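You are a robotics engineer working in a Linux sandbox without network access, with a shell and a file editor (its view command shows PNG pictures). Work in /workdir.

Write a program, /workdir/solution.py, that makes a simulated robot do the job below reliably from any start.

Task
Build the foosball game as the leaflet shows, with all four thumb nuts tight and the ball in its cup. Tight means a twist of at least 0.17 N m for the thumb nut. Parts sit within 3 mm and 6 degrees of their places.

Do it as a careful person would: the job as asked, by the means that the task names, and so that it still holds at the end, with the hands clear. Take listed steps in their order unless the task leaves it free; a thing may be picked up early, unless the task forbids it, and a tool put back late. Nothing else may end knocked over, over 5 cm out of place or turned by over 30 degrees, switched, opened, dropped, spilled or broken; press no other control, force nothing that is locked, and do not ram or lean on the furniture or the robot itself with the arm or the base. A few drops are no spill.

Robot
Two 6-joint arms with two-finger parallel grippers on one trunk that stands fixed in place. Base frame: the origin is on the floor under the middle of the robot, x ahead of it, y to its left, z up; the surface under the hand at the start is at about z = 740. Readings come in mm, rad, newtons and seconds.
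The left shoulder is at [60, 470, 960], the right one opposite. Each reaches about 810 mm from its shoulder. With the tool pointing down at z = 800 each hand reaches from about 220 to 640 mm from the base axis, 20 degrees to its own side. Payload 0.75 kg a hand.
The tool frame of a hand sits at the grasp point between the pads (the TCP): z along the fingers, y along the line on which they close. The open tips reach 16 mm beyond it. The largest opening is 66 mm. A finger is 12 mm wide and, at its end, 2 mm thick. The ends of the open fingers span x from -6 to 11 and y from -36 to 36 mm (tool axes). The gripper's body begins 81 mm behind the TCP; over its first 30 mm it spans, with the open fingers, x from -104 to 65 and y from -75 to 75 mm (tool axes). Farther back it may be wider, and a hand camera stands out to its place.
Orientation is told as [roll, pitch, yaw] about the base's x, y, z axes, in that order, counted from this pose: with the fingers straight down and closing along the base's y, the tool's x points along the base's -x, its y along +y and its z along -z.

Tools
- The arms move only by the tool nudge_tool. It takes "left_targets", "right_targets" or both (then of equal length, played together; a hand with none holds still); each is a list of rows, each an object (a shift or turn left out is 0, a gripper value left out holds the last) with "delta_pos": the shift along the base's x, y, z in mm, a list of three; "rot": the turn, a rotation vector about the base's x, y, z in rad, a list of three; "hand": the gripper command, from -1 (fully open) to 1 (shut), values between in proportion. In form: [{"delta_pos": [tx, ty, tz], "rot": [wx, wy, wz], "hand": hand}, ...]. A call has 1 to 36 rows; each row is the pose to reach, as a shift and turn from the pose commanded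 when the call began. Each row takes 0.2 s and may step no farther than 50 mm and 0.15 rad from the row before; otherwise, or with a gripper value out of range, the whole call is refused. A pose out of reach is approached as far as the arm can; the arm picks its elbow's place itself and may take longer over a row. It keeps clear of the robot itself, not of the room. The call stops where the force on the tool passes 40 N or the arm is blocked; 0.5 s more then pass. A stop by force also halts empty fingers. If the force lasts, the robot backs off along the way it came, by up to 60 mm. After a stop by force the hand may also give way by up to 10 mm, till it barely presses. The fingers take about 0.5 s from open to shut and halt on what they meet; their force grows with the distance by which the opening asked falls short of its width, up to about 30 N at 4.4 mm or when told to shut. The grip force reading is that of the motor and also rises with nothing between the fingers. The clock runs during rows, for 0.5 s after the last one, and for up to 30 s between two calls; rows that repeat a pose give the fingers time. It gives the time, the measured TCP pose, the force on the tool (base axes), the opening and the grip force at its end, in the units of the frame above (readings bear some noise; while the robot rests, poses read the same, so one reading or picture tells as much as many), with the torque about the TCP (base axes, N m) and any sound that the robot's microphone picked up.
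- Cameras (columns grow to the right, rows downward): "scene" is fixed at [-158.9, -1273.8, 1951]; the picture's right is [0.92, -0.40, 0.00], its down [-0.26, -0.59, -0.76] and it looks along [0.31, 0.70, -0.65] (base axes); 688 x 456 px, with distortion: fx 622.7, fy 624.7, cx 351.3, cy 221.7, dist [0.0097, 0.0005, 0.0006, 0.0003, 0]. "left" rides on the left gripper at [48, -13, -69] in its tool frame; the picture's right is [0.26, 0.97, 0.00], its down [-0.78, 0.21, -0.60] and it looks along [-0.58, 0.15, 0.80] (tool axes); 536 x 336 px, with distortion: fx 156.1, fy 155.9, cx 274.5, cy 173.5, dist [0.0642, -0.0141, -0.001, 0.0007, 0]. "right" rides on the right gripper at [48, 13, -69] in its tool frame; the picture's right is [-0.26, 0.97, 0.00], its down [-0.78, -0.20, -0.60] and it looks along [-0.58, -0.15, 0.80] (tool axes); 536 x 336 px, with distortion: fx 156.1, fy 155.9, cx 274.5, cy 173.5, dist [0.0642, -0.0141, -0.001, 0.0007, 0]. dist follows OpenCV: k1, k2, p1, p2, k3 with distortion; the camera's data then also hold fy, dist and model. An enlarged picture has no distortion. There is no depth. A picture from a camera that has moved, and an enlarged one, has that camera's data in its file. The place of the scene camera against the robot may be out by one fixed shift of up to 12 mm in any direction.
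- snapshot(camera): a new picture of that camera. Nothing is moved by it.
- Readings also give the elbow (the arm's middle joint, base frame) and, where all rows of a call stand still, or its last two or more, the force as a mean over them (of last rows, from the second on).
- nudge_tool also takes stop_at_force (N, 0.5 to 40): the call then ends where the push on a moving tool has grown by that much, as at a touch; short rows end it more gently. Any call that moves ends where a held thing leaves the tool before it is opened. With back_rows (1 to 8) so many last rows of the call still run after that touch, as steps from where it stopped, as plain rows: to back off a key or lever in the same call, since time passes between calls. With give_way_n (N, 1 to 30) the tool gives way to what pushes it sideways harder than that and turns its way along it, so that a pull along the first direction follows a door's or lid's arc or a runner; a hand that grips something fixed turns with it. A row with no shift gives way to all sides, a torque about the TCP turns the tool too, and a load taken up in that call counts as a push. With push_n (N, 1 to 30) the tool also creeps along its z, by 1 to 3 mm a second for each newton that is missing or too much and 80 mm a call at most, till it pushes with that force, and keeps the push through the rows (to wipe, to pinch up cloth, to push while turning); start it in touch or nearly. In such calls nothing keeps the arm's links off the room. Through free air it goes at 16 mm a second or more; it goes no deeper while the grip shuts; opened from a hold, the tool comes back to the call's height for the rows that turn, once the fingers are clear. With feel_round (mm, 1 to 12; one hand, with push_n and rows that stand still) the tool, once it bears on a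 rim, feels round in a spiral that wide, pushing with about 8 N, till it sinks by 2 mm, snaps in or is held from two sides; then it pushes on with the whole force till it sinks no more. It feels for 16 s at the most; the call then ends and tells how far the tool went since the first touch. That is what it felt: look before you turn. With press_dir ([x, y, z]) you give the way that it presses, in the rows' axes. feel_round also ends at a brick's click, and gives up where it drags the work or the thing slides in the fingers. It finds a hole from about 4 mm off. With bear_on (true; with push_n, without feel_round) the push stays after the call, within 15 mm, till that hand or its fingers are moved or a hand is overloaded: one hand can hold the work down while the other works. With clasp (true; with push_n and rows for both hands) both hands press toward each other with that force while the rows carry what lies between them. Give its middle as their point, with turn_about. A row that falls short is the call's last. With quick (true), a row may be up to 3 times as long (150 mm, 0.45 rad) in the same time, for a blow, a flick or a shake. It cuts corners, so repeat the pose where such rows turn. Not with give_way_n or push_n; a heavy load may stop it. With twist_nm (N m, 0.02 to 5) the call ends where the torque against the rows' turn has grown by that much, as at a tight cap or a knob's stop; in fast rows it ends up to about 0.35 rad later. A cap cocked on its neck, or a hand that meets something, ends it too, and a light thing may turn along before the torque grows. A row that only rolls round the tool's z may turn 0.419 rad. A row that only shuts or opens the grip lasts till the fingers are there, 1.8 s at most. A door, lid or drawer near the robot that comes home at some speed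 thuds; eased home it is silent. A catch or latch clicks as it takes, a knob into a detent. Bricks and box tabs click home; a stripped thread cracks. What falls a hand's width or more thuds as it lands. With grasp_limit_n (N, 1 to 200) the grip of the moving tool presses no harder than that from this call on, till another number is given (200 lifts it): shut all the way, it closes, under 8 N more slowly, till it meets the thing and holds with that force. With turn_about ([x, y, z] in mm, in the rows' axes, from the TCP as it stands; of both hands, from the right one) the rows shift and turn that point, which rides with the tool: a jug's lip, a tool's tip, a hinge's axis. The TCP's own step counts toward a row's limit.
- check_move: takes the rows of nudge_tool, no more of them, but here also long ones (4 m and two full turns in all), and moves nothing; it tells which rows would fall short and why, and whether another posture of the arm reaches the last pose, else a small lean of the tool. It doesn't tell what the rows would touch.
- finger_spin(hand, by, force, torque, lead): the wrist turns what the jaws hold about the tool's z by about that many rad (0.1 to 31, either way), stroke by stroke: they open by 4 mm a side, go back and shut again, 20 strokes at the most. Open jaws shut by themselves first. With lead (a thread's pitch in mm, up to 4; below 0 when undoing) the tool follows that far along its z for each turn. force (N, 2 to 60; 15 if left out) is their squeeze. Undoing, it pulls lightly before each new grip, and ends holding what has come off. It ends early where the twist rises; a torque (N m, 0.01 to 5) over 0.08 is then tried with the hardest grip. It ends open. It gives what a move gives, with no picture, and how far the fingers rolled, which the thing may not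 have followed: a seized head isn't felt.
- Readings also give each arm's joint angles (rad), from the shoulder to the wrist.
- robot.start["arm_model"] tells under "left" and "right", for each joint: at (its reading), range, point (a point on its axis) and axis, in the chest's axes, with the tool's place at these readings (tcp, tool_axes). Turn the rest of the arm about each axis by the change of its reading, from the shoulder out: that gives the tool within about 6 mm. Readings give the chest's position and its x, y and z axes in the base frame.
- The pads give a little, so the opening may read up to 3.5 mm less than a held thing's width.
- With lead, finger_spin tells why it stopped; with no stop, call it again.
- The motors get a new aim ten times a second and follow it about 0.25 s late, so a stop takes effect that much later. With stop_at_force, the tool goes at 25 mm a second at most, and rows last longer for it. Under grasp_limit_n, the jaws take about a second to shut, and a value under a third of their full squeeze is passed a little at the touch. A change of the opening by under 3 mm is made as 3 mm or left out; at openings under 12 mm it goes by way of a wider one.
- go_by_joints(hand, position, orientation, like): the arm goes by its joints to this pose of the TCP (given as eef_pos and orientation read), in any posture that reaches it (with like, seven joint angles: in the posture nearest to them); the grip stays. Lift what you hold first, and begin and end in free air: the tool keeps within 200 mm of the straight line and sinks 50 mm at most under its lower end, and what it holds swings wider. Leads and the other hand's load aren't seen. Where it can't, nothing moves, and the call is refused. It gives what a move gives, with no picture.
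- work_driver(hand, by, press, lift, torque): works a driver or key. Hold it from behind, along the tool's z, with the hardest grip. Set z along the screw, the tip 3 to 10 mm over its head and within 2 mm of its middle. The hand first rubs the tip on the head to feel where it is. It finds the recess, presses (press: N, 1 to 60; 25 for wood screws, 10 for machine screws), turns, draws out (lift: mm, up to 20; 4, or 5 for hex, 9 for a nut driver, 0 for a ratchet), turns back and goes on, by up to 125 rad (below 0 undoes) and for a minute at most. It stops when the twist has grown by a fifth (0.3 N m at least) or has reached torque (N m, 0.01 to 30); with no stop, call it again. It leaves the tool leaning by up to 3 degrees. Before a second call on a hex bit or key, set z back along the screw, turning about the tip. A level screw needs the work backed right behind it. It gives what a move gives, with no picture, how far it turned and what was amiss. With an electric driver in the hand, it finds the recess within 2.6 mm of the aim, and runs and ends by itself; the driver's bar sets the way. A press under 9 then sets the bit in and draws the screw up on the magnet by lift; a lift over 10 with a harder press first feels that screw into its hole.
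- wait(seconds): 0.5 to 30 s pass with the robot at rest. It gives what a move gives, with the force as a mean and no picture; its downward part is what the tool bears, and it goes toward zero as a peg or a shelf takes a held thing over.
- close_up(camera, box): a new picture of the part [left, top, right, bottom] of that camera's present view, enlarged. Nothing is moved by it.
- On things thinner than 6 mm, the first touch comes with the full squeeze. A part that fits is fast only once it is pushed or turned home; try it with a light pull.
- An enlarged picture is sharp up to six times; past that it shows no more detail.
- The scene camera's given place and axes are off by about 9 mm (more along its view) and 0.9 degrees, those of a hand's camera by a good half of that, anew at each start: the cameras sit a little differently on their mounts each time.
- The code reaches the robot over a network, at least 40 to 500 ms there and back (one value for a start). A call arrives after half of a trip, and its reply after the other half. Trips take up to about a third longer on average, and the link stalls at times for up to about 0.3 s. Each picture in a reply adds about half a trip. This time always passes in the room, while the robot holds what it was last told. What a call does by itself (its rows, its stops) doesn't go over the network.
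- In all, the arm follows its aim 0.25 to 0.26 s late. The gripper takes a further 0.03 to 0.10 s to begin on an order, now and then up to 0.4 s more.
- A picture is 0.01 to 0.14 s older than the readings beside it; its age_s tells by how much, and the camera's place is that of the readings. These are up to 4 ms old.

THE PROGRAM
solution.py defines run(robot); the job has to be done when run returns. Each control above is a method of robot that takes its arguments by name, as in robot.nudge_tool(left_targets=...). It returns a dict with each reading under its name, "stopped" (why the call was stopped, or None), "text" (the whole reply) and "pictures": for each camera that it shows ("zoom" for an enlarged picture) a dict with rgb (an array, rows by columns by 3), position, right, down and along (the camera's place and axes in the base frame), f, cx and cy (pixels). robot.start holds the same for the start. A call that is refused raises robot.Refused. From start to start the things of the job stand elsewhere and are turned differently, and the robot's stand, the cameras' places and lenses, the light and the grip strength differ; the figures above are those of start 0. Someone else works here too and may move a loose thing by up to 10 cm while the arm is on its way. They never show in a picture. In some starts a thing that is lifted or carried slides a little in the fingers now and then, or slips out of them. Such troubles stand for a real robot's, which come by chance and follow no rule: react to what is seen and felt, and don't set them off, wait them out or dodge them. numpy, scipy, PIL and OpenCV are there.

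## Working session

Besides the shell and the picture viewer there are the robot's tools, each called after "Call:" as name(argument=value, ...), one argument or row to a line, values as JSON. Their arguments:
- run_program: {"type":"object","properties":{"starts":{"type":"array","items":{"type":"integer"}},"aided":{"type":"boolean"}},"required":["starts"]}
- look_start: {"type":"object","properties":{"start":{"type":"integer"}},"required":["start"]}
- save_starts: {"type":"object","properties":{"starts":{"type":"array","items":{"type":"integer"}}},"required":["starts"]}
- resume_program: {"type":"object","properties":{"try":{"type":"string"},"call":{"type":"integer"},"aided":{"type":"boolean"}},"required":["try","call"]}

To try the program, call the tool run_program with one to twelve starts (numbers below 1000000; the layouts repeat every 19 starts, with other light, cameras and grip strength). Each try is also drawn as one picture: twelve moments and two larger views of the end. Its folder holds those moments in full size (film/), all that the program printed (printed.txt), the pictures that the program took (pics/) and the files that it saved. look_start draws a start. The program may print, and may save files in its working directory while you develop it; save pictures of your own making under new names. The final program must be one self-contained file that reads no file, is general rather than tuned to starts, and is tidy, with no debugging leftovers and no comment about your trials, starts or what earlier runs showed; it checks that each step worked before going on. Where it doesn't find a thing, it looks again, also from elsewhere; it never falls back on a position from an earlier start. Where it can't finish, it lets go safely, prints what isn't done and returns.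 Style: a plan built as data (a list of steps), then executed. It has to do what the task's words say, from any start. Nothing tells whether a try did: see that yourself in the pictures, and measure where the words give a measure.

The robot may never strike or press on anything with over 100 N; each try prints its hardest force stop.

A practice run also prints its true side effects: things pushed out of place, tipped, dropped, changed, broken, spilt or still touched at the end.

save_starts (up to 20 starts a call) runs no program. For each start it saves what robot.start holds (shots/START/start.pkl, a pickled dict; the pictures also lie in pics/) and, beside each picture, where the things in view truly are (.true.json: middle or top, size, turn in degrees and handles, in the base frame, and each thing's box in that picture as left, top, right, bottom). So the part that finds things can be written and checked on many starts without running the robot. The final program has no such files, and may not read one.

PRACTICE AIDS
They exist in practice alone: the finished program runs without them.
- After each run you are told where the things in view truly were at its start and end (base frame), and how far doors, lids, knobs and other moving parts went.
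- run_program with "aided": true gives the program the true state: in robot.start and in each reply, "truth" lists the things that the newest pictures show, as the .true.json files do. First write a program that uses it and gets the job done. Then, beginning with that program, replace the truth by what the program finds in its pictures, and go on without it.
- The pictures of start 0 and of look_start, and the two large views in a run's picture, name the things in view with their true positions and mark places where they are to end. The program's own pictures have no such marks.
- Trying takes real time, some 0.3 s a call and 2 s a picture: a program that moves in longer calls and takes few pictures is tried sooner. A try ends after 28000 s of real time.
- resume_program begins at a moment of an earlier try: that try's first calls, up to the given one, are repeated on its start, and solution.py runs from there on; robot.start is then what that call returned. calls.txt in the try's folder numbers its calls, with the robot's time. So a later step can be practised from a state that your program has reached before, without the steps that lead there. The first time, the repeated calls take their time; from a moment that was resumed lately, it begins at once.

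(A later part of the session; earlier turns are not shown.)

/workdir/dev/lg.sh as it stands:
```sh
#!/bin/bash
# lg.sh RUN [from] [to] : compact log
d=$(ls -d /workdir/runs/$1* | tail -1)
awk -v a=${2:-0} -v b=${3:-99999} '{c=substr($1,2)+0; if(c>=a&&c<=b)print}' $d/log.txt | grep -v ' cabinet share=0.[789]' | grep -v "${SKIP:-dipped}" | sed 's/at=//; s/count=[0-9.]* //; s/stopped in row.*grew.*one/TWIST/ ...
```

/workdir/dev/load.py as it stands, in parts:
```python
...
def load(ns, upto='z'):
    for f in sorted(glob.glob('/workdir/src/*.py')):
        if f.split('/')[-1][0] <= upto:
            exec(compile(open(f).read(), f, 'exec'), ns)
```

```bash
cd /workdir && cat src/e_vision.py
```

```text
# ---------------------------------------------------------------- pictures

def features(rgb):
    """Red against green, blue against green, and brightness, all as logarithms."""
    r, g, b = np.moveaxis(np.log(np.asarray(rgb, np.float32) + 10), -1, 0)
    return np.stack([r - g, b - g, (r + g + b) / 5], -1)


LOOKS = features(list(COLOURS.values()))


class View:
    """One picture, without distortion, and the pose of its camera (x right, y down, z along)."""

    def __init__(self, picture):
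        rgb = np.asarray(picture["rgb"])
        self.f, self.centre = float(picture["f"]), np.array([picture["cx"], picture["cy"]], float)
        self.size = np.array(rgb.shape[1::-1])
        if np.any(picture.get("dist", 0)):
            given = np.array([[self.f, 0, self.centre[0]], [0, picture.get("fy", self.f), self.centre[1]], [0, 0, 1]])
            wanted = np.array([[self.f, 0, self.centre[0]], [0, self.f, self.centre[1]], [0, 0, 1]])
            maps = cv2.initUndistortRectifyMap(given, np.asarray(picture["dist"], float), None, wanted,
                                               tuple(self.size), cv2.CV_32FC1)
            rgb = cv2.remap(rgb, *maps, cv2.INTER_LINEAR, borderMode=cv2.BORDER_REPLICATE)
        self.rgb = rgb
        self.image = features(cv2.GaussianBlur(rgb.astype(np.float32), (0, 0), 0.7))
        axes = np.array([picture["right"], picture["down"], picture["along"]], float).T
        self.pose = pose(picture["position"], Rotation.from_matrix(axes).as_matrix())
        self.fingers, self.tint = [], np.zeros(3)

    @property
    def eye(self):
        return self.pose[:3, 3]

    def project(self, points):
        x, y, depth = np.moveaxis((points - self.eye) @ self.pose[:3, :3], -1, 0)
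        scale = self.f / np.maximum(depth, 1.0)
        return np.stack([x * scale + self.centre[0], y * scale + self.centre[1]], -1), depth

    def rays(self, pixels):
        flat = (np.asarray(pixels, float) - self.centre) / self.f
        return unit(np.concatenate([flat, np.ones(flat.shape[:-1] + (1,))], -1) @ self.pose[:3, :3].T)

    def on_level(self, pixels, height):
        rays = self.rays(pixels)
        return self.eye + rays * ((height - self.eye[2]) / np.minimum(rays[..., 2:], -0.02))

    def shows(self, pixels, margin=2):
        return ((pixels > margin) & (pixels < self.size - 1 - margin)).all(-1)

    def may_show(self, points, reach):
        """Whether anything within some reach of these points is in the picture."""
        pixels, depth = self.project(points)
        return self.shows(pixels, -1.5 * reach * self.f / np.maximum(depth, 1.0)[..., None])

    def sample(self, pixels):
        pixels = np.asarray(pixels, np.float32)
        return cv2.remap(self.image, pixels[..., 0], pixels[..., 1], cv2.INTER_LINEAR, borderMode=cv2.BORDER_REPLICATE)

    def blockers(self):
        return [(shape, self.pose @ place) for shape, place in self.fingers]


class Outline:
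    """The edge points of a shape that a view should show, and how each should look."""

    def __init__(self, view, shape, place, others=(), most=500):
        self.view = view
        rows = shape.edges
        eye = apply(inverse(place), view.eye)
        point, tangent, first, second = rows[:, 0:3], rows[:, 3:6].copy(), rows[:, 6:9], rows[:, 9:12]
        radius, kind, number = rows[:, 12:13], rows[:, 13], rows[:, 14].astype(int)
        sight = eye - point
        facing_first, facing_second = (sight * first).sum(1) > 0, (sight * second).sum(1) > 0
        across = unit(np.cross(tangent, sight))

        middle = unit(first + second)
        outward = across * np.sign((across * middle).sum(1, keepdims=True))
        outward = np.where((facing_first & facing_second)[:, None], middle, outward)
        inset = (first + second) / (1 + (first * second).sum(1, keepdims=True) + 1e-6)
        seen = np.where((kind == CORNER)[:, None], point + radius * (outward - inset), point)

        curved = (kind == SIDE) | (kind == RING)
        toward = unit(sight - (kind == SIDE)[:, None] * tangent * (sight * tangent).sum(1, keepdims=True))
        u = unit(np.cross(toward, [0.36, 0.48, 0.8]))
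        outward = np.where((kind == RING)[:, None], first[:, :1] * u + first[:, 1:2] * np.cross(toward, u),
                           np.cross(first, toward))
        sine = np.clip(radius / np.maximum((sight * toward).sum(1, keepdims=True), 1e-6), 0, 1)
        seen = np.where(curved[:, None], point + radius * (outward * np.sqrt(1 - sine ** 2) + toward * sine), seen)
        tangent[kind == RING] = np.cross(toward, outward)[kind == RING]
        sharp = np.where(curved[:, None], seen, point)

        pixel, depth = view.project(apply(place, seen))
        step = view.project(apply(place, seen + tangent * SAMPLE_STEP))[0] - pixel
        length = np.linalg.norm(step, axis=1)
        keep = (curved | facing_first | facing_second) & (depth > 20) & view.shows(pixel) & (length > 0.08)
        spacing = max(3.0, length[keep].sum() / (2.5 * most))
        keep &= number % np.ceil(spacing / np.maximum(length, 0.08)).astype(int) == 0
        seen, sharp, pixel, depth, kind = seen[keep], apply(place, sharp[keep]), pixel[keep], depth[keep], kind[keep]
        normal = unit(step[keep]) @ np.array([[0.0, 1.0], [-1.0, 0.0]])
        width = radius[keep, 0] * view.f / depth

        count = len(seen)
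        base = view.project(sharp)[0]
        aside = normal * np.where(curved[keep], 1.5 + 0.12 * width, 1.5)[:, None]
        rays = view.rays(np.vstack([base, base - aside, base + aside]))
        bodies = [(shape, place)] + list(others) + view.blockers()
        distance, material, facing, owner = (v.reshape((3, count) + v.shape[1:]) for v in cast(bodies, view.eye, rays))
        own = np.linalg.norm(sharp - view.eye, axis=1)
        slack = np.where(curved[keep], 0.8 + 0.6 * radius[keep, 0], 0.6)
        hidden = ((owner[1:] != 0) & (distance[1:] < own - 4)).any(0)
        change = LOOKS[material[2]] - LOOKS[material[1]]
        contrast = np.linalg.norm(change, axis=1)
        crease = ((facing[1] * facing[2]).sum(1) < 0.8) & (width < 4)
        stepped = np.abs(np.minimum(distance[1], 1e4) - np.minimum(distance[2], 1e4)) > 12
        keep = (distance[0] > own - slack) & ~hidden & ((contrast > 0.3) | crease | stepped | (kind == LINE))

        self.points, self.normal, self.width = seen[keep], normal[keep], width[keep]
        self.leeway = np.hypot(1.2, 0.25 * view.f / depth[keep])
        self.line, self.plain = kind[keep] == LINE, (contrast[keep] <= 0.3) & (kind[keep] != LINE)
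        change = np.where(self.line[:, None], LOOKS[MATERIAL["white"]] - LOOKS[MATERIAL["pitch"]], change[keep])
        contrast = np.maximum(np.linalg.norm(change, axis=1), 1e-6)
        self.direction = change / contrast[:, None]
        self.expected = np.select([self.plain, self.line], [0.12, np.clip(self.width / 5, 0.1, 0.5)], 0.45 * contrast)
        mirroring = (kind == SIDE) & (material[1:] == MATERIAL["steel"]).any(0)
        self.weight = np.select([mirroring[keep], self.plain], [0.12, 0.3], 1.0)

    def __len__(self):
        return len(self.points)

    def profiles(self, place, radius):
        """How much the picture looks like each edge, at whole pixels along its normal."""
        pixel = self.view.project(apply(place, self.points))[0]
        gap = np.where(self.line, np.maximum(1.8, self.width), 1.2)[:, None, None]
        centres = pixel[:, None] + np.arange(-radius, radius + 1)[:, None] * self.normal[:, None]
        along = (self.normal @ np.array([[0.0, -1.2], [1.2, 0.0]]))[:, None]
        before, here, after = (
            (self.view.sample(centres + side * gap * self.normal[:, None] + along)
             + self.view.sample(centres + side * gap * self.normal[:, None] - along)) / 2 for side in (-1, 0, 1))
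        change = np.where(self.line[:, None, None], here - (before + after) / 2, after - before)
        response = np.einsum("nsk,nk->ns", change, self.direction)
        response[self.plain] = np.linalg.norm(change[self.plain], axis=2) - 0.02
        return np.maximum(response / self.expected[:, None], 0) * self.view.shows(centres, 1)

    def slopes(self, place):
        """How far each point moves along its normal, in pixels, for each part of a twist."""
        view = self.view
        world = apply(place, self.points)
        pixel, depth = view.project(world)
        back = -(self.normal * (pixel - view.centre)).sum(1, keepdims=True)
        gradient = np.hstack([self.normal * view.f, back]) @ view.pose[:3, :3].T / depth[:, None]
        return np.hstack([np.cross(world - place[:3, 3], gradient), gradient])

    def matches(self, place, radius):
        """The offset of the best edge near each point, and its strength from 0 to 1."""
        profile = self.profiles(place, radius + 1)
        inner = profile[:, 1:-1]
        peak = (inner >= profile[:, :-2]) & (inner > profile[:, 2:])
        nearness = np.exp(-0.5 * (np.arange(-radius, radius + 1) / (0.8 * radius)) ** 2)
        best = (np.tanh(inner) * peak * nearness).argmax(1)
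        rows = np.arange(len(best))
        low, top, high = (profile[rows, best + k] for k in range(3))
        fine = np.clip((high - low) / np.maximum(2 * (2 * top - low - high), 1e-6), -0.5, 0.5)
        return best - radius + fine, np.clip(1.6 * top - 0.3, 0, 1) * peak[rows, best]


class Fit:
    """A fitted pose; `share` of its `count` expected edge points were found."""

    def __init__(self, place, share=0.0, count=0.0, information=None):
        self.pose, self.share, self.count = place, share, count
        self.information = np.zeros((6, 6)) if information is None else information


def search(outlines, place, root, offset):
    """The best node of a grid over the doubt that is left, and the doubt that remains after it."""
    slopes = np.vstack([o.slopes(place) for o in outlines]) @ root
    values, vectors = np.linalg.eigh(slopes.T @ slopes / len(slopes))
    sizes = np.sqrt(np.maximum(values, 1e-9))
    step = 1.5
    while np.prod(2 * np.floor(2.2 * sizes / step + 0.3) + 1) > 4000:
        step *= 1.15
    halves = np.floor(2.2 * sizes / step + 0.3)
    nodes = np.stack(np.meshgrid(*[np.arange(-h, h + 1) * step / s for h, s in zip(halves, sizes)]), -1).reshape(-1, 6)
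    nodes = nodes[(nodes ** 2).sum(1) < 9] @ vectors.T
    radius = int(min(3 * norm(sizes) + step + 2, 110))
    profiles = np.vstack([np.minimum(o.profiles(place, radius), 1) * o.weight[:, None] for o in outlines])
    profiles = maximum_filter1d(profiles, 2 * int(step * 0.6) + 1, axis=1)
    profiles = cv2.blur(profiles.astype(np.float32), (2 * int(step * 0.5) + 1, 1))
    index = np.clip(np.rint(nodes @ slopes.T).astype(int) + radius, 0, 2 * radius)
    score = profiles[np.arange(len(slopes)), index].mean(1) - 0.006 * ((nodes + offset) ** 2).sum(1)
    return root @ nodes[score.argmax()], root @ vectors * np.minimum(1, 0.7 * step / sizes), norm(np.minimum(sizes, step))


def fit(views, shape, start, doubt, others=(), most=450):
    """Fits a shape to the edges in the views, from a start pose whose twist has the covariance `doubt`."""
    doubt = doubt + spread(0.01, 0.01)
    prior, first_root = np.linalg.inv(doubt), np.linalg.cholesky(doubt)
    place, root = start, first_root
    views = [view for view in views if view.may_show(start[:3, 3], shape.reach)]

    def look(points):
        found = (Outline(view, shape, place, others, points) for view in views)
        return [o for o in found if len(o) >= 4]

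    for _ in range(4):
        outlines = look(min(most, 220))
        if not outlines:
            return Fit(start)
        twist, root, left = search(outlines, place, root, np.linalg.solve(first_root, difference(place, start)))
        place = moved(place, twist)
        if left < 4.5:
            break
    for stage, (radius, scale) in enumerate(((5, 2.0), (4, 1.2), (3, 0.8), (3, 0.6))):
        if stage % 2 == 0:
            outlines = look(most)
            if not outlines:
                return Fit(start)
        offset, strength = np.hstack([o.matches(place, radius) for o in outlines])
        slopes = np.vstack([o.slopes(place) for o in outlines])
        trust = np.hstack([o.weight for o in outlines])
        gain = min(1.0, 40 / max((trust * strength).sum(), 1)) / 0.5 ** 2
        twist, away = np.zeros(6), difference(place, start)
        for _ in range(4):
            weight = gain * trust * strength / (1 + ((offset - slopes @ twist) / scale) ** 2)
            information = slopes.T @ (slopes * weight[:, None])
            twist = np.linalg.solve(information + prior, slopes.T @ (weight * offset) - prior @ away)
        place = moved(place, twist)
    found = strength * np.exp(-0.5 * ((offset - slopes @ twist) / np.hstack([o.leeway for o in outlines])) ** 2)
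    return Fit(place, float(found @ trust / trust.sum()), float(trust.sum()), information)
```

```bash
cd /workdir && python3 - <<'E'
import json,glob
for s in (8,):
    d=json.load(open('/workdir/shots/%d/pics/000_scene.true.json'%s))
    for t in d['things']:
        if 'rod' not in t['name']: print(t['name'],t['centre'],t['yaw'],t['tilt'])
E
SKIP='dipped\|hauled\|kept' W=150 dev/lg.sh 038_start8 0 172 | grep -v "cabinet s=" | grep -E "goal|leg|pull|shut|close in|reply" | head -40; grep -i -A12 "side effect" runs/038_start8/printed.txt | cut -c1-200 | head -20
```

```text
foosball cabinet [446.0, -68.0, 791.0] -95.0 0
side rail [400.0, -293.0, 762.0] 0.0 0
goal [378.0, -390.0, 773.0] -90.0 0
red score bar [442.0, -423.0, 760.0] 0.0 0
side rail [400.0, -337.0, 762.0] 0.0 0
goal [391.0, -482.0, 773.0] 134.0 0
blue score bar [489.0, -478.0, 760.0] -173.0 0
yellow ball [535.0, -420.0, 758.0] -90.0 0
thumb nut [260.0, -408.0, 756.0] -68.0 0
thumb nut [264.0, -503.0, 748.0] -154.0 0
thumb nut [313.0, -500.0, 750.0] -74.0 14
thumb nut [317.0, -418.0, 756.0] -33.0 0
c61 t101 found goal q=0.82 pose=(380.8,-388.8,746.6|90 t2)
c86 t169 found goal q=0.53 pose=(375.8,-498.4,774.2|133 t84)
c93 t200 close in miss=[ 0.43 -0.5 -0.46]
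c99 t206 pull pin=4 whole=(-90,0) gone=[-31. -1.32 -0.69] opening=4.90 to=(447.0,-65.2,740.0|-89 t0)
c104 t213 pull pin=4 whole=(-45,0) gone=[-31.82 -1.64 -0.38] opening=4.90 to=(430.9,-60.7,740.0|-83 t0)
c107 t218 pull pin=4 whole=(-13,7) gone=[-14.3 4.97 0.12] opening=4.90 to=(422.9,-52.5,740.0|-80 t0)
c112 t225 pull pin=4 whole=(-78,-45) gone=[-26.7 -15.71 -0.16] opening=4.90 to=(410.2,-60.6,740.0|-74 t0)
c117 t232 pull pin=4 whole=(-52,-30) gone=[-28.95 -16.47 0.05] opening=4.90 to=(391.9,-68.4,740.0|-67 t0)
c122 t239 pull pin=4 whole=(-26,-15) gone=[-27.05 -16.18 1.66] opening=4.90 to=(378.5,-73.7,740.0|-62 t0)
c131 t258 #45 goal s=0.70 (381.6,-388.8,748.6|90 t5)
c133 t264 #47 goal s=0.88 (380.1,-389.3,747.9|90 t0)
c133 t264 leg arm=right cost=0.50 last=True start=(382.6,-389.4,801.9|-180 t0) end=(452.4,-205.4,819.0|-152 t0)
c136 t271 #49 goal s=0.91 (380.9,-389.7,749.8|-90 t1)
c138 t274 close in miss=[ 0.61 -0.19 0.06]
c140 t277 shut opening=31.70 miss=[ 0.09 -0.05 -0.46 -0.06 0.52 0.37]
c143 t278 #50 goal s=0.80 (381.8,-388.1,776.8|-90 t1)
c146 t282 #51 goal s=0.80 (447.1,-203.2,841.0|-61 t1)
c149 t284 #53 goal s=0.79 (450.5,-208.3,830.7|-61 t0)
c153 t289 #55 goal s=0.80 (450.5,-207.9,817.1|-62 t0)
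c161 t300 #57 goal s=0.84 (450.9,-207.5,769.3|-62 t0)
c171 t312 #61 goal s=0.81 (450.7,-208.8,765.0|-62 t2)
```

```bash
cd /workdir && SKIP='dipped\|hauled\|kept' W=130 dev/lg.sh 038_start12 558 795 | grep -v "cabinet s=" | awk '!/ dip aim| close in/' | head -80
```

```text
c558 t930 TRUTH off=red keeper rod [-2, 0, 0] t9; red forward rod [-2, -2, 0] t9; blue keeper rod [-1, -4, 0] t9; blue forward rod
c558 t930 CHECKPOINT done=6 cpu=166
c561 t944 leg arm=right cost=3.73 last=True start=(515.7,-129.3,772.1|-177 t28) end=(358.4,127.8,840.5|-87 t27)
c564 t950 #168 rail s=0.93 (560.0,-131.9,753.7|180 t6)
c568 t956 shut opening=16.90 miss=[-0.04 -0.16 -0.22 0.59 1.01 -0.2 ]
c571 t958 #169 rail s=0.86 (560.2,-132.6,782.7|179 t7)
c571 t958 trouble text=the rail can't be seated as it is held
c581 t983 #175 refound ball q=0.030 (693.2,-213.8,755.8|-8 t0)
c581 t983 #178 refound red score bar q=0.69 (601.0,-217.1,748.7|90 t5)
c581 t983 leg arm=right cost=5.00 last=True start=(512.8,-132.8,770.2|4 t29) end=(359.5,122.0,838.0|93 t27)
c585 t998 #179 rail s=0.94 (557.5,-138.2,753.1|178 t13)
c589 t1004 shut opening=16.90 miss=[ 0.04 -0.1 -0.02 -0.2 -1.34 -0.36]
c592 t1006 #180 rail s=0.90 (556.4,-137.7,783.8|178 t13)
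c596 t1018 #181 rail s=0.71 (354.9,167.1,863.5|-87 t4)
c599 t1020 #183 rail s=0.63 (355.7,167.9,855.4|-87 t1)
c604 t1029 peck height=0.63 offset=[-0.46 -0.38 0.01]
c606 t1029 #185 rail s=0.75 (355.9,168.5,844.5|-86 t3)
c606 t1029 seen height=5.96 offset=[-0.34 -0.93 0.01]
c612 t1043 peck height=-2.34 offset=[ 6.84 -3.53 -0.01]
c614 t1043 #187 rail s=0.67 (353.0,160.3,843.0|-87 t2)
c614 t1043 seen height=2.24 offset=[ 7.8 -4.31 0. ]
c620 t1056 peck height=-5.93 offset=[15.8 -8.49 -0.01]
c622 t1056 #189 rail s=0.51 (349.4,151.3,838.5|-89 t1)
c622 t1056 seen height=-4.14 offset=[16.3 -8.27 -0.03]
c633 t1076 #193 rail s=0.24 (346.3,158.1,819.5|-85 t5)
c633 t1076 seated miss=[[0.0, 0.0, 0.0], [0.0, 0.0, 0.0]] s=0.24
c633 t1076 trouble text=the rail is not in its seat
c644 t1096 #197 rail s=0.29 (347.8,157.1,823.2|-85 t3)
c644 t1096 seated miss=[[0.0, 0.0, 0.0], [0.0, 0.0, 0.0]] s=0.29
c646 t1103 #199 refound rail q=0.80 (331.2,121.9,716.9|-84 t3)
c649 t1114 #202 refound thumb nut q=0.030 (412.4,-216.3,751.8|174 t28)
c649 t1114 #204 refound ball q=0.030 (693.2,-213.8,755.8|-8 t0)
c649 t1114 leg arm=right cost=3.20 last=True start=(532.0,-85.2,770.1|-176 t28) end=(351.0,128.8,840.5|-86 t27)
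c652 t1119 #205 rail s=0.90 (560.0,-88.8,753.2|180 t7)
c657 t1128 shut opening=16.90 miss=[ 0.14 -0.06 0.07 0.52 1.74 0.54]
c660 t1130 #206 rail s=0.83 (558.8,-86.2,785.5|180 t9)
c663 t1135 #207 rail s=0.37 (344.9,151.8,863.0|-86 t2)
c663 t1135 #208 rail s=0.19 (341.5,146.0,872.4|-86 t2)
c663 t1135 trouble text=the rail does not sit in the fingers as it should
c672 t1156 #211 refound rail q=0.86 (307.2,142.2,814.2|-86 t5)
c672 t1156 leg arm=left cost=0.62 last=True start=(306.8,165.7,828.8|94 t5) end=(347.8,180.9,837.0|94 t0)
c675 t1160 #213 rail s=0.82 (308.5,144.7,819.9|-86 t5)
c679 t1167 shut opening=16.90 miss=[-0.16 0.02 -0.23 -0.44 -1.53 0.71]
c682 t1168 #214 rail s=0.77 (308.5,145.1,846.7|-85 t5)
c685 t1171 #215 rail s=0.65 (352.7,153.2,865.7|-86 t1)
c688 t1173 #217 rail s=0.82 (349.7,154.9,852.0|-86 t4)
c691 t1180 peck height=-4.58 offset=[-0.6 -0.16 0. ]
c693 t1180 #219 rail s=0.49 (349.7,157.3,837.3|-86 t0)
c693 t1180 #220 rail s=0.56 (350.4,157.2,836.4|-86 t3)
c693 t1180 seen height=-5.05 offset=[-0.38 0.78 0 ]
c703 t1191 #224 rail s=0.32 (354.0,156.6,817.9|-86 t1)
c703 t1191 seated miss=[[0.0, 0.0, 0.0], [0.0, 0.0, 0.0]] s=0.32
c703 t1191 trouble text=the rail is not in its seat
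c714 t1210 #228 rail s=0.29 (344.0,154.1,826.1|-85 t7)
c714 t1210 seated miss=[[0.0, 0.0, 0.0], [0.0, 0.0, 0.0]] s=0.29
c721 t1225 pin opening=4.70
c726 t1230 pull pin=5 whole=(8,13) gone=[18.12 22.99 0.19] opening=4.70 to=(441.6,187.6,740.0|97 t0)
c730 t1235 pull pin=5 whole=(-13,-8) gone=[-15.64 -8.1 0.16] opening=4.70 to=(432.1,178.4,740.0|94 t0)
c736 t1243 #233 refound rail q=0.73 (354.2,175.6,848.4|-86 t3)
c736 t1243 leg arm=left cost=0.49 last=True start=(355.6,152.8,861.6|-86 t6) end=(352.8,194.7,836.5|94 t9)
c739 t1249 #235 rail s=0.62 (354.0,173.3,842.1|94 t2)
c743 t1256 shut opening=16.90 miss=[-0.2 -0.16 -0.27 -1.11 0.14 -0.68]
c746 t1258 #236 rail s=0.56 (352.1,172.7,870.3|94 t4)
c749 t1264 #237 rail s=0.78 (356.9,173.2,860.1|-86 t5)
c752 t1266 #239 rail s=0.73 (355.3,170.4,852.8|-86 t0)
c756 t1274 peck height=-4.29 offset=[-0.16 0.68 -0.01]
c758 t1274 #241 rail s=0.81 (354.2,171.6,837.4|-86 t0)
c758 t1274 seen height=-4.63 offset=[-0.41 0.46 -0.01]
c769 t1286 #245 rail s=0.79 (354.2,171.9,822.2|-86 t3)
c769 t1286 seated miss=[[-0.1, 0.9, -0.2], [-0.1, 0.8, 0.5]] s=0.79
c770 t1286 TRUTH off=red keeper rod [-1, -1, 0] t9; red forward rod [1, -2, 0] t9; blue keeper rod [1, 8, 0] t9; blue forward rod 
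c770 t1286 CHECKPOINT done=7 cpu=206
c772 t1293 trouble text=no hand can bring a rail to its seat
c779 t1305 trouble text=no hand can bring a rail to its seat
c786 t1316 trouble text=no hand can bring a rail to its seat
c793 t1326 trouble text=no hand can bring a rail to its seat
c794 t1326 TRUTH off=red keeper rod [-1, -1, 0] t9; red forward rod [1, -2, 0] t9; blue keeper rod [1, 8, 0] t9; blue forward rod 
```

```bash
cd /workdir && W=210 SKIP=xxx dev/lg.sh 038_start12 596 622 | grep -v "cabinet s=" ; python3 dev/show.py 038_start12 168p,181,183,185,187,207,219 0.7
```

```text
c596 t1018 #181 rail s=0.71 (354.9,167.1,863.5|-87 t4)
c599 t1020 #183 rail s=0.63 (355.7,167.9,855.4|-87 t1)
c601 t1024 dipped miss=[ 0.04 -0.15 -0.3 3.02 -1.47 -0.91] joints=[-0.25 -0.18 0.55 -0.09 -0.47 -0.05] side=[1, 1, 1, 1, -1, -1] bias=[ 0.03 0.63 -1.93 -0.15 1.16 0.18]
c601 t1024 dip aim=[0. 0. 0.] tried=[ 1.61 3.22 -0.01] height=1.62
c602 t1026 dipped miss=[ 0.03 0.01 0.3 -0.45 0.48 -0.61] joints=[ 0.02 0.23 -0.34 0.12 0.14 -0.27] side=[1, 1, 1, 1, -1, -1] bias=[ 0.2 0.75 -2.3 -0.09 1.48 0.21]
c602 t1026 dip aim=[0. 0. 0.] tried=[-0.51 -0.66 0.01] height=1.91
c603 t1028 dipped miss=[-0.26 -0.03 0.2 -0.25 0.36 -1.72] joints=[ 0.07 0.69 -1.11 -0.16 0.64 0.01] side=[1, 1, 1, 1, -1, -1] bias=[ 0.19 0.66 -2.16 -0.14 1.42 0.32]
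c603 t1028 dip aim=[0. 0. 0.] tried=[-0.32 -0.39 0. ] height=0.57
c604 t1029 peck height=0.63 offset=[-0.46 -0.38 0.01]
c606 t1029 #185 rail s=0.75 (355.9,168.5,844.5|-86 t3)
c606 t1029 seen height=5.96 offset=[-0.34 -0.93 0.01]
c607 t1032 dipped miss=[ 0.29 0.09 -0.38 -0.65 -4.38 1.18] joints=[-0.18 -4.86 9.53 0.33 -4.84 -0.63] side=[1, 1, 1, 1, -1, -1] bias=[ 0.16 0.36 -1.68 -0.07 1.14 0.32]
c607 t1032 dip aim=[ 0.15 0.3 0 ] tried=[ 4.43 -0.28 -0.01] height=3.92
c608 t1035 dipped miss=[-0.84 0.7 -0.65 -2.72 -7.18 -2.51] joints=[-0.11 -4.3 8.86 0.15 -3.51 -0.05] side=[1, 1, 1, 1, -1, -1] bias=[ 0.3 3. -3. -0.32 3. 0.79]
c608 t1035 dip aim=[ 0.15 0.3 0 ] tried=[ 7.37 -2.41 -0.01] height=-0.66
c609 t1037 dipped miss=[-0.91 0.68 -0.72 -2.6 -6.24 -2.62] joints=[-0.05 -2.89 6.03 0.01 -2.09 0.32] side=[1, 1, 1, 1, -1, -1] bias=[ 0.38 3. -3. -0.42 3. 0.83]
c609 t1037 dip aim=[ 0.15 0.3 0 ] tried=[ 6.45 -2.19 -0.01] height=-0.82
c610 t1039 dipped miss=[-0.88 0.58 -0.11 -3.07 -5.64 -3.91] joints=[-0.02 -2.44 5.39 0.1 -1.89 -0.24] side=[1, 1, 1, 1, -1, -1] bias=[ 0.42 3. -3. -0.43 3. 0.6 ]
c610 t1039 dip aim=[ 0.15 0.3 0 ] tried=[ 5.82 -3.08 0 ] height=-2.09
c611 t1042 dipped miss=[-1.01 0.68 -0.42 -3.7 -6.89 -4.22] joints=[0 -3.98 8.51 0.08 -3.33 -0.16] side=[1, 1, 1, 1, -1, -1] bias=[ 0.43 3. -3. -0.51 3. 0.77]
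c611 t1042 dip aim=[ 0.15 0.3 0 ] tried=[ 7.06 -3.56 -0.01] height=-2.50
c612 t1043 peck height=-2.34 offset=[ 6.84 -3.53 -0.01]
c614 t1043 #187 rail s=0.67 (353.0,160.3,843.0|-87 t2)
c614 t1043 seen height=2.24 offset=[ 7.8 -4.31 0. ]
c615 t1046 dipped miss=[ -1.22 0.6 -0.8 -5.13 -17.33 -4.89] joints=[-0.28 -3.46 7.32 -0.15 -2.54 0.14] side=[1, 1, 1, 1, -1, -1] bias=[ 0.43 3. -3. -0.56 3. 0.88]
c615 t1046 dip aim=[ 0.15 0.3 0 ] tried=[17.46 -5.16 -0.02] height=-3.30
c616 t1048 dipped miss=[ -1.11 0.71 -0.39 -7.37 -15.29 -5.79] joints=[-0.08 -2.32 5.22 0.03 -1.61 0.07] side=[1, 1, 1, 1, -1, -1] bias=[ 0.52 3. -3. -0.52 3. 0.84]
c616 t1048 dip aim=[ 0.15 0.3 0 ] tried=[15.29 -7.63 -0.01] height=-4.13
c617 t1051 dipped miss=[ -1.27 0.48 -0.33 -9.84 -14.73 -7.07] joints=[ 0.23 -3.44 7.68 -0.27 -2.94 0.12] side=[1, 1, 1, 1, -1, -1] bias=[ 0.54 3. -3. -0.53 3. 0.81]
c617 t1051 dip aim=[ 0.15 0.3 0 ] tried=[ 14.65 -10.06 -0.01] height=-5.55
c618 t1053 dipped miss=[ -1.1 0.61 -0.49 -6.59 -16.36 -7.1 ] joints=[-0.16 -3.73 8.3 0 -3.33 -0.17] side=[1, 1, 1, 1, -1, -1] bias=[ 0.48 3. -3. -0.45 3. 0.78]
c618 t1053 dip aim=[ 0.15 0.3 0 ] tried=[16.4 -6.8 -0.01] height=-5.42
c619 t1055 dipped miss=[ -1.12 0.78 -0.57 -8.28 -16.17 -7.7 ] joints=[-0.05 -4.19 9.33 0.09 -3.81 -0.03] side=[1, 1, 1, 1, -1, -1] bias=[ 0.53 3. -3. -0.45 3. 0.83]
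c619 t1055 dip aim=[ 0.15 0.3 0 ] tried=[16.13 -8.44 -0.01] height=-6.05
c620 t1056 peck height=-5.93 offset=[15.8 -8.49 -0.01]
c622 t1056 #189 rail s=0.51 (349.4,151.3,838.5|-89 t1)
c622 t1056 seen height=-4.14 offset=[16.3 -8.27 -0.03]
```

View /tmp/m.png

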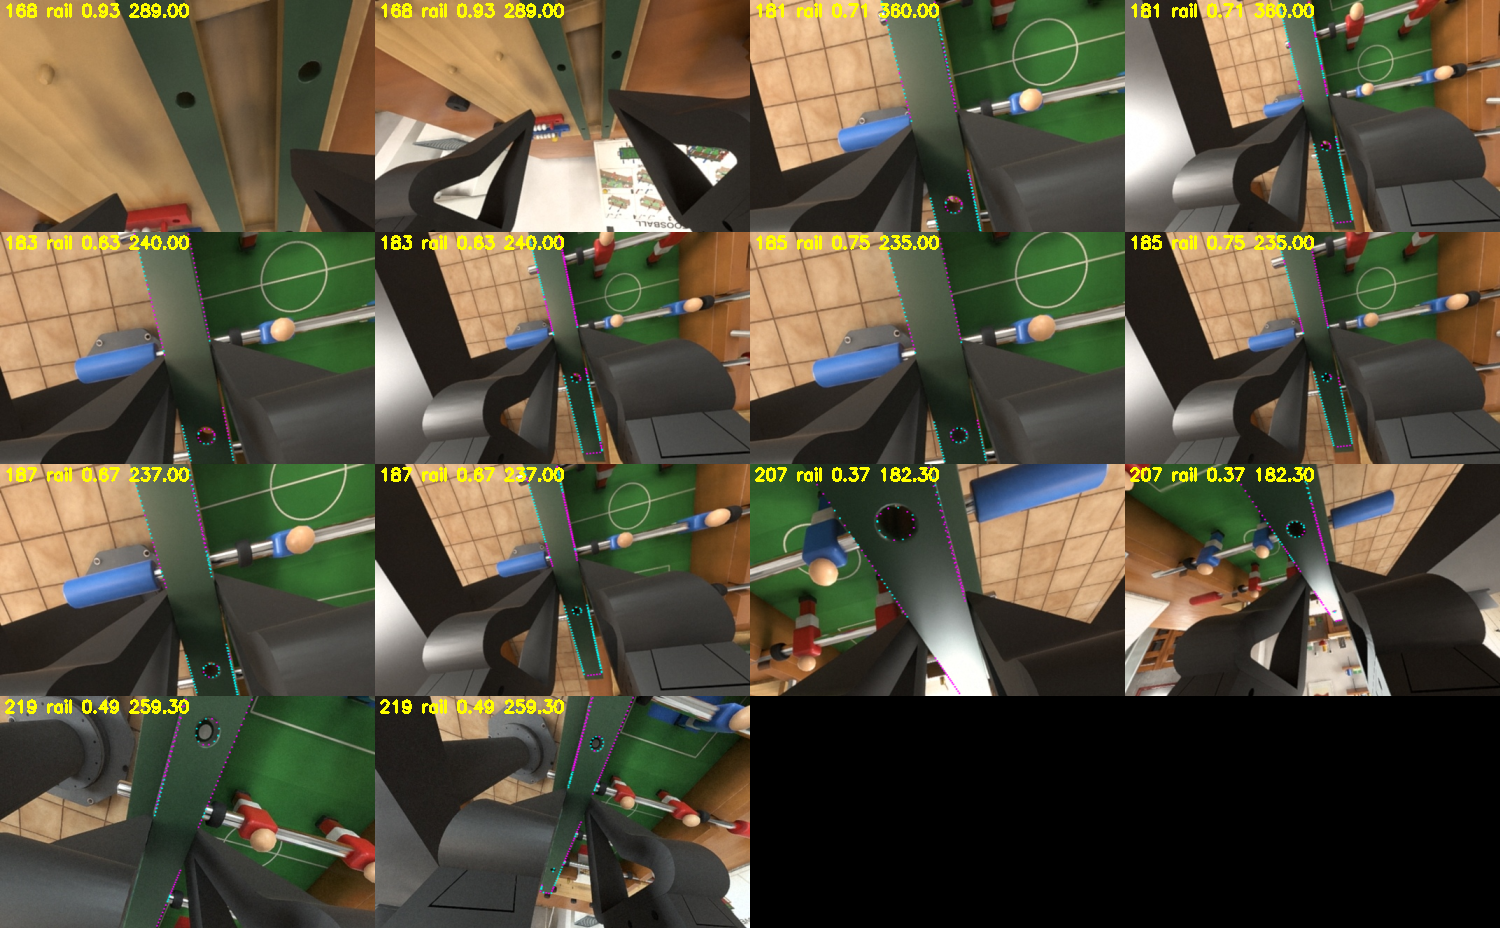

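```bash
cd /workdir && W=170 SKIP='hauled\|kept' dev/lg.sh 038_start8 614 670 | grep -v "cabinet s=" | grep -v "dip aim" | head -34; echo ....; W=150 SKIP='dipped\|hauled\|kept' dev/lg.sh 038_start8 1296 1335 | tail -22;  echo ....; W=150 SKIP='hauled\|kept' dev/lg.sh 038_start8 1451 1460
```

```text
c614 t1040 TRUTH off=goal at the red end [0, 0, -1] t180; red keeper rod [-1, 3, 0] t5; red forward rod [1, 2, 0] t9; blue forward rod [-2, 1, 0] t9; blue keeper rod [4, 
c614 t1040 CHECKPOINT done=6 cpu=178
c616 t1048 #215 refound thumb nut q=0.38 (280.3,-406.4,769.2|105 t73)
c616 t1048 #217 refound ball q=0.030 (537.8,-419.3,755.3|-8 t2)
c616 t1048 #221 refound red score bar q=0.61 (445.5,-421.4,752.8|-90 t8)
c616 t1048 leg arm=right cost=0.63 last=True start=(379.9,-293.9,768.6|-180 t6) end=(283.6,1.6,837.0|87 t0)
c619 t1054 #222 rail s=0.91 (404.0,-291.7,754.9|0 t6)
c621 t1057 dipped miss=[ 0.13 0.15 -0.05 0.21 1.01 -1.48] joints=[ 0.03 0.34 -0.19 0.32 -0.06 -0.18] side=[1, 1, 1, 1, -1, -1] bias=[ 0.22 -0.02 -0.25 0.14 0.03 0.27]
c621 t1057 close in miss=[-0.17 0.9 1.56]
c623 t1060 shut opening=17.20 miss=[ 0.09 0.02 0.15 -0.38 0.41 0.27]
c626 t1061 #223 rail s=0.82 (411.2,-290.9,781.8|0 t5)
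c629 t1066 #224 rail s=0.79 (278.5,-22.0,864.3|-93 t1)
c632 t1068 #226 rail s=0.66 (281.8,-19.7,855.9|-93 t1)
c634 t1071 dipped miss=[-0.02 -0.1 -0.5 -0.44 -1.84 -1.36] joints=[0 -0.32 0.87 -0.11 -0.55 0.54] side=[1, 1, 1, 1, -1, 1] bias=[ 0.06 0.27 -0.74 -0.15 0.68 0.42]
c635 t1074 dipped miss=[-0.24 0.02 -0.05 0.37 -1.53 -1.56] joints=[-0.07 0.01 0.3 -0.08 -0.08 -0.01] side=[1, 1, 1, 1, -1, 1] bias=[ 0.06 0.44 -1.19 -0.1 0.96 0.14]
c636 t1076 dipped miss=[-0.08 -0.1 -0.1 -0.04 -0.22 -0.45] joints=[ 0.04 0.01 0.08 -0.13 -0.05 0.18] side=[1, 1, 1, 1, -1, 1] bias=[ 0.1 0.44 -1.34 -0.06 1. 0.14]
c637 t1077 peck height=-0.12 offset=[-0.4 0.17 0 ]
c639 t1077 #228 rail s=0.73 (282.0,-21.4,843.5|-93 t2)
c639 t1077 seen height=2.32 offset=[-0.53 0.57 0 ]
c640 t1080 dipped miss=[-0.03 -0.04 -0.29 -0.95 -0.17 -0.33] joints=[ 0.1 -0.09 0.23 -0.04 -0.12 0.4 ] side=[1, 1, 1, 1, -1, 1] bias=[ 0.08 0.43 -1.37 -0.01 1.02 0.07]
c641 t1082 dipped miss=[-0.11 0.3 0.1 -0.04 0.34 -0.42] joints=[-0.06 0.28 -0.43 0.23 0.37 -0.23] side=[1, 1, 1, 1, -1, 1] bias=[ 0.04 0.47 -1.46 0.01 1.07 -0.09]
c642 t1084 peck height=0.61 offset=[-0.7 0.12 0. ]
c644 t1084 #230 rail s=0.70 (281.4,-21.0,842.4|-92 t1)
c644 t1084 seen height=0.61 offset=[-0.87 -0.56 0. ]
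c645 t1087 dipped miss=[-0.05 -0.02 -0.1 0.22 0.01 1.29] joints=[-0.01 -0.02 -0.21 -0.03 0.28 0.09] side=[1, 1, 1, 1, -1, 1] bias=[ 0.06 0.36 -1.29 -0.08 0.92 0. ]
c646 t1089 peck height=0.080 offset=[-0.72 0.85 0 ]
c648 t1089 #232 rail s=0.64 (282.9,-21.2,842.7|-93 t1)
c648 t1089 seen height=1.24 offset=[-0.74 0.96 0 ]
c649 t1092 dipped miss=[-0.04 0.04 0.26 -0.29 -0.79 -0.48] joints=[-0.01 -0.13 0.34 0.01 -0.17 -0.27] side=[1, 1, 1, 1, -1, 1] bias=[ 0.07 0.37 -1.2 -0.07 0.81 -0.04]
c650 t1093 peck height=0.33 offset=[-0.11 -0.18 0.01]
c652 t1093 #234 rail s=0.65 (281.4,-21.6,842.4|-92 t1)
c652 t1093 seen height=0.70 offset=[-0.28 -0.41 0.01]
c653 t1096 dipped miss=[ 0.16 -0.06 0.17 0.15 -0.04 -1.53] joints=[-0.01 -0.05 0.39 -0.01 -0.52 -0.15] side=[1, 1, 1, 1, -1, 1] bias=[ 0.07 0.42 -1.34 -0.07 0.88 0.07]
c654 t1098 peck height=0.098 offset=[-0.8 -0.49 0. ]
....
c1296 t2027 nut height=3.04 miss=[-0.1 0.05 -0.18 0.67 0.19 -0.33] opening=21.80
c1297 t2030 stroke stopped=None angle=2.80 moment=[0.15, -0.02, 0.06]
c1303 t2037 #426 thumb nut s=0.82 (419.2,-26.8,836.5|-85 t0)
c1305 t2041 nut height=2.12 miss=[-0.04 0.07 -0.02 -0.51 -0.25 -1.44] opening=22.40
c1306 t2044 stroke stopped=None angle=2.80 moment=[0.33, -0.4, 0.03]
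c1312 t2051 #428 thumb nut s=0.83 (419.1,-26.8,835.2|-85 t0)
c1316 t2059 nut height=1.23 miss=[-0.04 0.34 -0.01 0.17 -0.23 -1.57] opening=21.60
c1317 t2063 reply stopped=TWIST
c1317 t2063 stroke stopped=TWIST angle=2.32 moment=[0.35, -0.15, -0.25]
c1323 t2070 #429 cabinet s=0.051 (343.0,-102.3,740.6|-84 t0)
c1323 t2070 trouble text=the cabinet is not where it was
c1328 t2080 #430 cabinet s=0.073 (349.6,-108.1,740.6|-85 t0)
c1330 t2083 #431 spot q=0.000
c1332 t2089 #432 spot q=0.25 (464.7,-75.9,742.3|77 t1)
c1335 t2098 #433 spot q=0.000
....
c1451 t2261 TRUTH off=goal at the red end [0, -1, -1] t180; red keeper rod [2, 3, 0] t9; red forward rod [2, 4, 0] t9; blue forward rod [1, 1, 0] t9; 
c1451 t2261 CHECKPOINT done=14 cpu=258
c1453 t2266 leg arm=right cost=1.58 last=True start=(543.5,-428.7,767.4|-53 t8) end=(390.5,-216.2,821.3|72 t9)
c1455 t2268 #470 ball s=0.96 (544.9,-430.5,752.5|127 t2)
c1457 t2272 dipped miss=[-0.24 0.29 -0.17 0.2 0.68 -2.73] joints=[ 0.16 0.55 -0.42 -0.23 0.26 0.44] side=[-1, 1, 1, -1, -1, 1] bias=[ 0.08 0.36 -0.7 -
c1457 t2272 close in miss=[-0.78 -0.5 2.64]
c1459 t2274 shut opening=24.20 miss=[-0.05 0.02 -0.54 0.13 1.97 1.88]
c1459 t2274 trouble text=the fingers did not get the ball
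c1460 t2274 TRUTH off=goal at the red end [0, -1, -1] t180; red keeper rod [2, 3, 0] t9; red forward rod [2, 4, 0] t9; blue forward rod [1, 1, 0] t9; 
```

```bash
cd /workdir && W=150 SKIP='dipped\|hauled\|kept' dev/lg.sh 038_start9 715 745 | tail -16;  echo ....; W=150 SKIP='dipped\|hauled\|kept' dev/lg.sh 038_start9 1027 1200 | grep -v "cabinet s=\|tile" | head -70
```

```text
c715 t1055 stroke stopped=None angle=2.79 moment=[-0.27, -0.25, 0.03]
c721 t1061 #225 thumb nut s=0.78 (357.3,34.4,833.9|-92 t0)
c724 t1066 nut height=0.12 miss=[-0.1 -0.08 0.03 0.23 0.51 0.86] opening=21.90
c725 t1070 stroke stopped=None angle=2.80 moment=[-0.33, -0.34, 0.05]
c731 t1076 #227 thumb nut s=0.81 (357.0,34.9,833.4|-92 t0)
c733 t1079 nut height=-0.63 miss=[ 0.04 0.03 0.05 0.26 0.45 -1.2 ] opening=21.80
c734 t1082 reply stopped=TWIST
c734 t1082 stroke stopped=TWIST angle=1.90 moment=[-0.27, -0.09, -0.39]
c740 t1088 #228 cabinet s=0.19 (434.0,-25.5,737.3|-92 t1)
c740 t1088 trouble text=the cabinet is not where it was
c745 t1097 #229 cabinet s=0.56 (442.3,-28.4,738.9|-98 t0)
....
c1027 t1487 TRUTH off=red keeper rod [-1, 5, 0] t9; red forward rod [1, 3, 0] t9; blue forward rod [-1, 0, 0] t9; blue keeper rod [2, 0, 0] t9
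c1027 t1487 CHECKPOINT done=11 cpu=218
c1032 t1496 close in miss=[ 1.46 -0.36 1.83]
c1034 t1498 pin opening=4.80
c1041 t1505 pull pin=7 whole=(52,30) gone=[30.09 10.09 0.04] opening=4.70 to=(450.1,-24.1,740.0|-93 t0)
c1049 t1513 pull pin=7 whole=(0,75) gone=[ 3.83 26.64 -0.05] opening=4.70 to=(449.0,0.6,740.0|-90 t0)
c1057 t1521 pull pin=7 whole=(0,45) gone=[-12.66 44.62 -0.11] opening=4.70 to=(434.5,44.5,740.0|-90 t0)
c1063 t1529 #303 refound thumb nut q=0.50 (234.7,-395.4,810.3|-48 t73)
c1065 t1532 #305 refound thumb nut q=0.53 (415.3,-469.6,805.0|81 t88)
c1065 t1532 trouble text=the thumb nut is not where it was
c1091 t1564 found ball q=0.82 pose=(668.3,-452.9,762.4|-7 t0)
c1091 t1564 found red score bar q=0.72 pose=(591.3,-375.1,743.6|-89 t2)
c1091 t1564 found blue score bar q=0.61 pose=(670.0,-392.5,741.9|-179 t1)
c1116 t1608 found thumb nut q=0.67 pose=(449.4,-473.9,753.3|96 t75)
c1118 t1626 #326 refound thumb nut q=0.83 (449.5,-451.8,758.0|10 t89)
c1118 t1626 leg arm=right cost=9.81 last=False start=(450.0,-468.1,768.4|95 t17) end=(397.4,48.1,792.4|-82 t25)
c1120 t1645 #327 thumb nut s=0.81 (448.7,-452.0,754.5|7 t90)
c1122 t1648 close in miss=[-0.9 0.61 0.18]
c1124 t1650 shut opening=21.20 miss=[ 0.09 0.02 -0.25 0.16 -1.24 -0.64]
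c1127 t1652 #328 thumb nut s=0.82 (449.1,-452.0,781.2|69 t86)
c1130 t1659 #329 thumb nut s=0.73 (393.7,44.9,797.6|-71 t46)
c1138 t1671 #331 refound thumb nut q=0.67 (385.2,42.8,755.8|132 t22)
c1138 t1671 trouble text=no hand can bring a thumb nut to its seat
c1149 t1690 close in miss=[0.78 0.56 1.75]
c1151 t1692 pin opening=4.80
c1154 t1695 pull pin=5 whole=(13,7) gone=[15.07 6.03 -0.1 ] opening=4.80 to=(431.9,46.6,740.0|-90 t0)
c1160 t1703 #336 refound thumb nut q=0.65 (388.0,45.7,769.9|129 t4)
c1160 t1703 trouble text=no hand can bring a thumb nut to its seat
c1167 t1714 #339 refound thumb nut q=0.70 (388.4,44.1,769.4|129 t4)
c1167 t1714 leg arm=left cost=11.61 last=True start=(391.9,46.9,787.1|-126 t11) end=(506.3,116.9,857.9|-16 t9)
c1169 t1735 #340 thumb nut s=0.70 (389.2,43.0,767.8|54 t2)
c1171 t1738 close in miss=[-0.16 -3.31 -3.52]
c1172 t1740 close in miss=[-0.6 -3. -3.84]
c1173 t1742 close in miss=[-0.48 -2.58 -3.98]
c1175 t1745 shut opening=0.000 miss=[-1.39 -0.74 0.26 3.91 -4.01 14.07]
c1175 t1745 trouble text=the fingers did not get the thumb nut
c1182 t1756 #343 refound thumb nut q=0.71 (394.4,34.7,769.5|-8 t4)
c1182 t1756 leg arm=left cost=1.34 last=True start=(396.1,38.4,790.9|-97 t8) end=(505.9,122.2,861.3|-106 t9)
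c1184 t1762 #344 thumb nut s=0.70 (395.7,30.6,768.7|83 t8)
c1184 t1762 leg arm=left cost=3.14 last=True start=(395.9,34.8,790.5|83 t26) end=(503.8,117.4,862.2|-151 t18)
c1186 t1768 #345 thumb nut s=0.58 (397.3,34.7,771.7|83 t16)
c1186 t1768 leg arm=left cost=0.43 last=True start=(399.7,40.7,789.4|-98 t8) end=(504.3,116.5,858.7|74 t9)
c1188 t1775 #346 thumb nut s=0.48 (392.6,30.5,765.1|-96 t22)
c1188 t1775 trouble text=the thumb nut is not as it was
c1195 t1788 #349 refound thumb nut q=0.83 (394.1,32.8,768.8|136 t8)
c1195 t1788 leg arm=left cost=1.96 last=True start=(397.0,32.9,790.8|94 t17) end=(503.8,117.2,862.2|-151 t18)
c1197 t1792 #350 thumb nut s=0.71 (395.5,33.8,768.1|91 t3)
c1199 t1795 close in miss=[-0.25 0.91 0.91]
```

```bash
cd /workdir && grep -E "seen|^c7[2-6]" runs/038_start8/log.txt | awk '{c=substr($1,2)+0} c>630&&c<762' | grep -v "dipped\|cabinet\|kept" | cut -c1-110 | sed 's/ t[0-9]* / /' | tail -32; python3 dev/show.py 038_start8 226,228,236,429,431,432,433 0.8
```

```text
c660 seen height=1.50 offset=[-1.35  1.23 -0.  ]
c664 seen height=1.65 offset=[ 0.51  0.61 -0.  ]
c668 seen height=0.59 offset=[-0.92 -0.86 -0.  ]
c675 seen height=1.45 offset=[-1.11  1.41  0.  ]
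c679 seen height=1.27 offset=[-0.3   1.48 -0.  ]
c683 seen height=0.61 offset=[-2.26 -1.15 -0.  ]
c687 seen height=0.89 offset=[-0.69 -0.37 -0.02]
c691 seen height=0.26 offset=[-1.61 -0.49  0.  ]
c695 seen height=1.36 offset=[-0.43  1.13  0.01]
c699 seen height=1.05 offset=[-0.29 -1.52 -0.  ]
c703 seen height=2.24 offset=[ 1.35  0.02 -0.01]
c707 seen height=1.36 offset=[-0.59  2.13  0.01]
c711 seen height=1.32 offset=[ 1.25 -0.4  -0.  ]
c716 seen height=1.36 offset=[-0.22 -0.2   0.01]
c720 #266 rail share=0.61 count=204.70 at=(282.6,-22.7,843.8|-94 t1)
c720 seen height=1.51 offset=[ 0.93  0.6  -0.01]
c720 trouble text=the rail would not go in
c728 leg arm=left cost=0.51 last=True start=(279.7,-40.7,843.2|-93 t7) end=(281.1,-42.9,836.5|-93 t9)
c732 #270 rail share=0.79 count=306.12 at=(280.9,-19.1,823.6|87 t1)
c734 close in miss=[ 0.16 -0.18  0.48]
c736 shut opening=17.20 miss=[ 0.06 -0.35  0.09  1.12  0.45  0.12]
c739 #271 rail share=0.68 count=217.00 at=(282.0,-18.5,849.1|87 t1)
c742 #272 rail share=0.69 count=223.00 at=(283.2,-22.7,866.9|87 t0)
c745 #274 rail share=0.71 count=216.00 at=(281.4,-19.6,849.2|87 t1)
c746 dip aim=[0. 0. 0.] tried=[0.36 0.33 0.  ] height=2.34
c747 peck height=-5.39 offset=[ 0.45 -0.71  0.  ]
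c749 #276 rail share=0.69 count=294.00 at=(282.0,-19.7,836.7|88 t1)
c749 seen height=-5.37 offset=[ 0.34 -0.42  0.  ]
c760 #280 rail share=0.76 count=845.56 at=(282.6,-21.9,822.6|87 t1)
c760 seated miss=[[-1.0, -1.0, 0.8], [-1.0, -0.9, 0.4]] share=0.76
c761 TRUTH off=goal at the red end [0, 0, -1] t180; red keeper rod [-1, 3, 0] t9; red forward rod [1, 2,
c761 CHECKPOINT done=7 cpu=199
```

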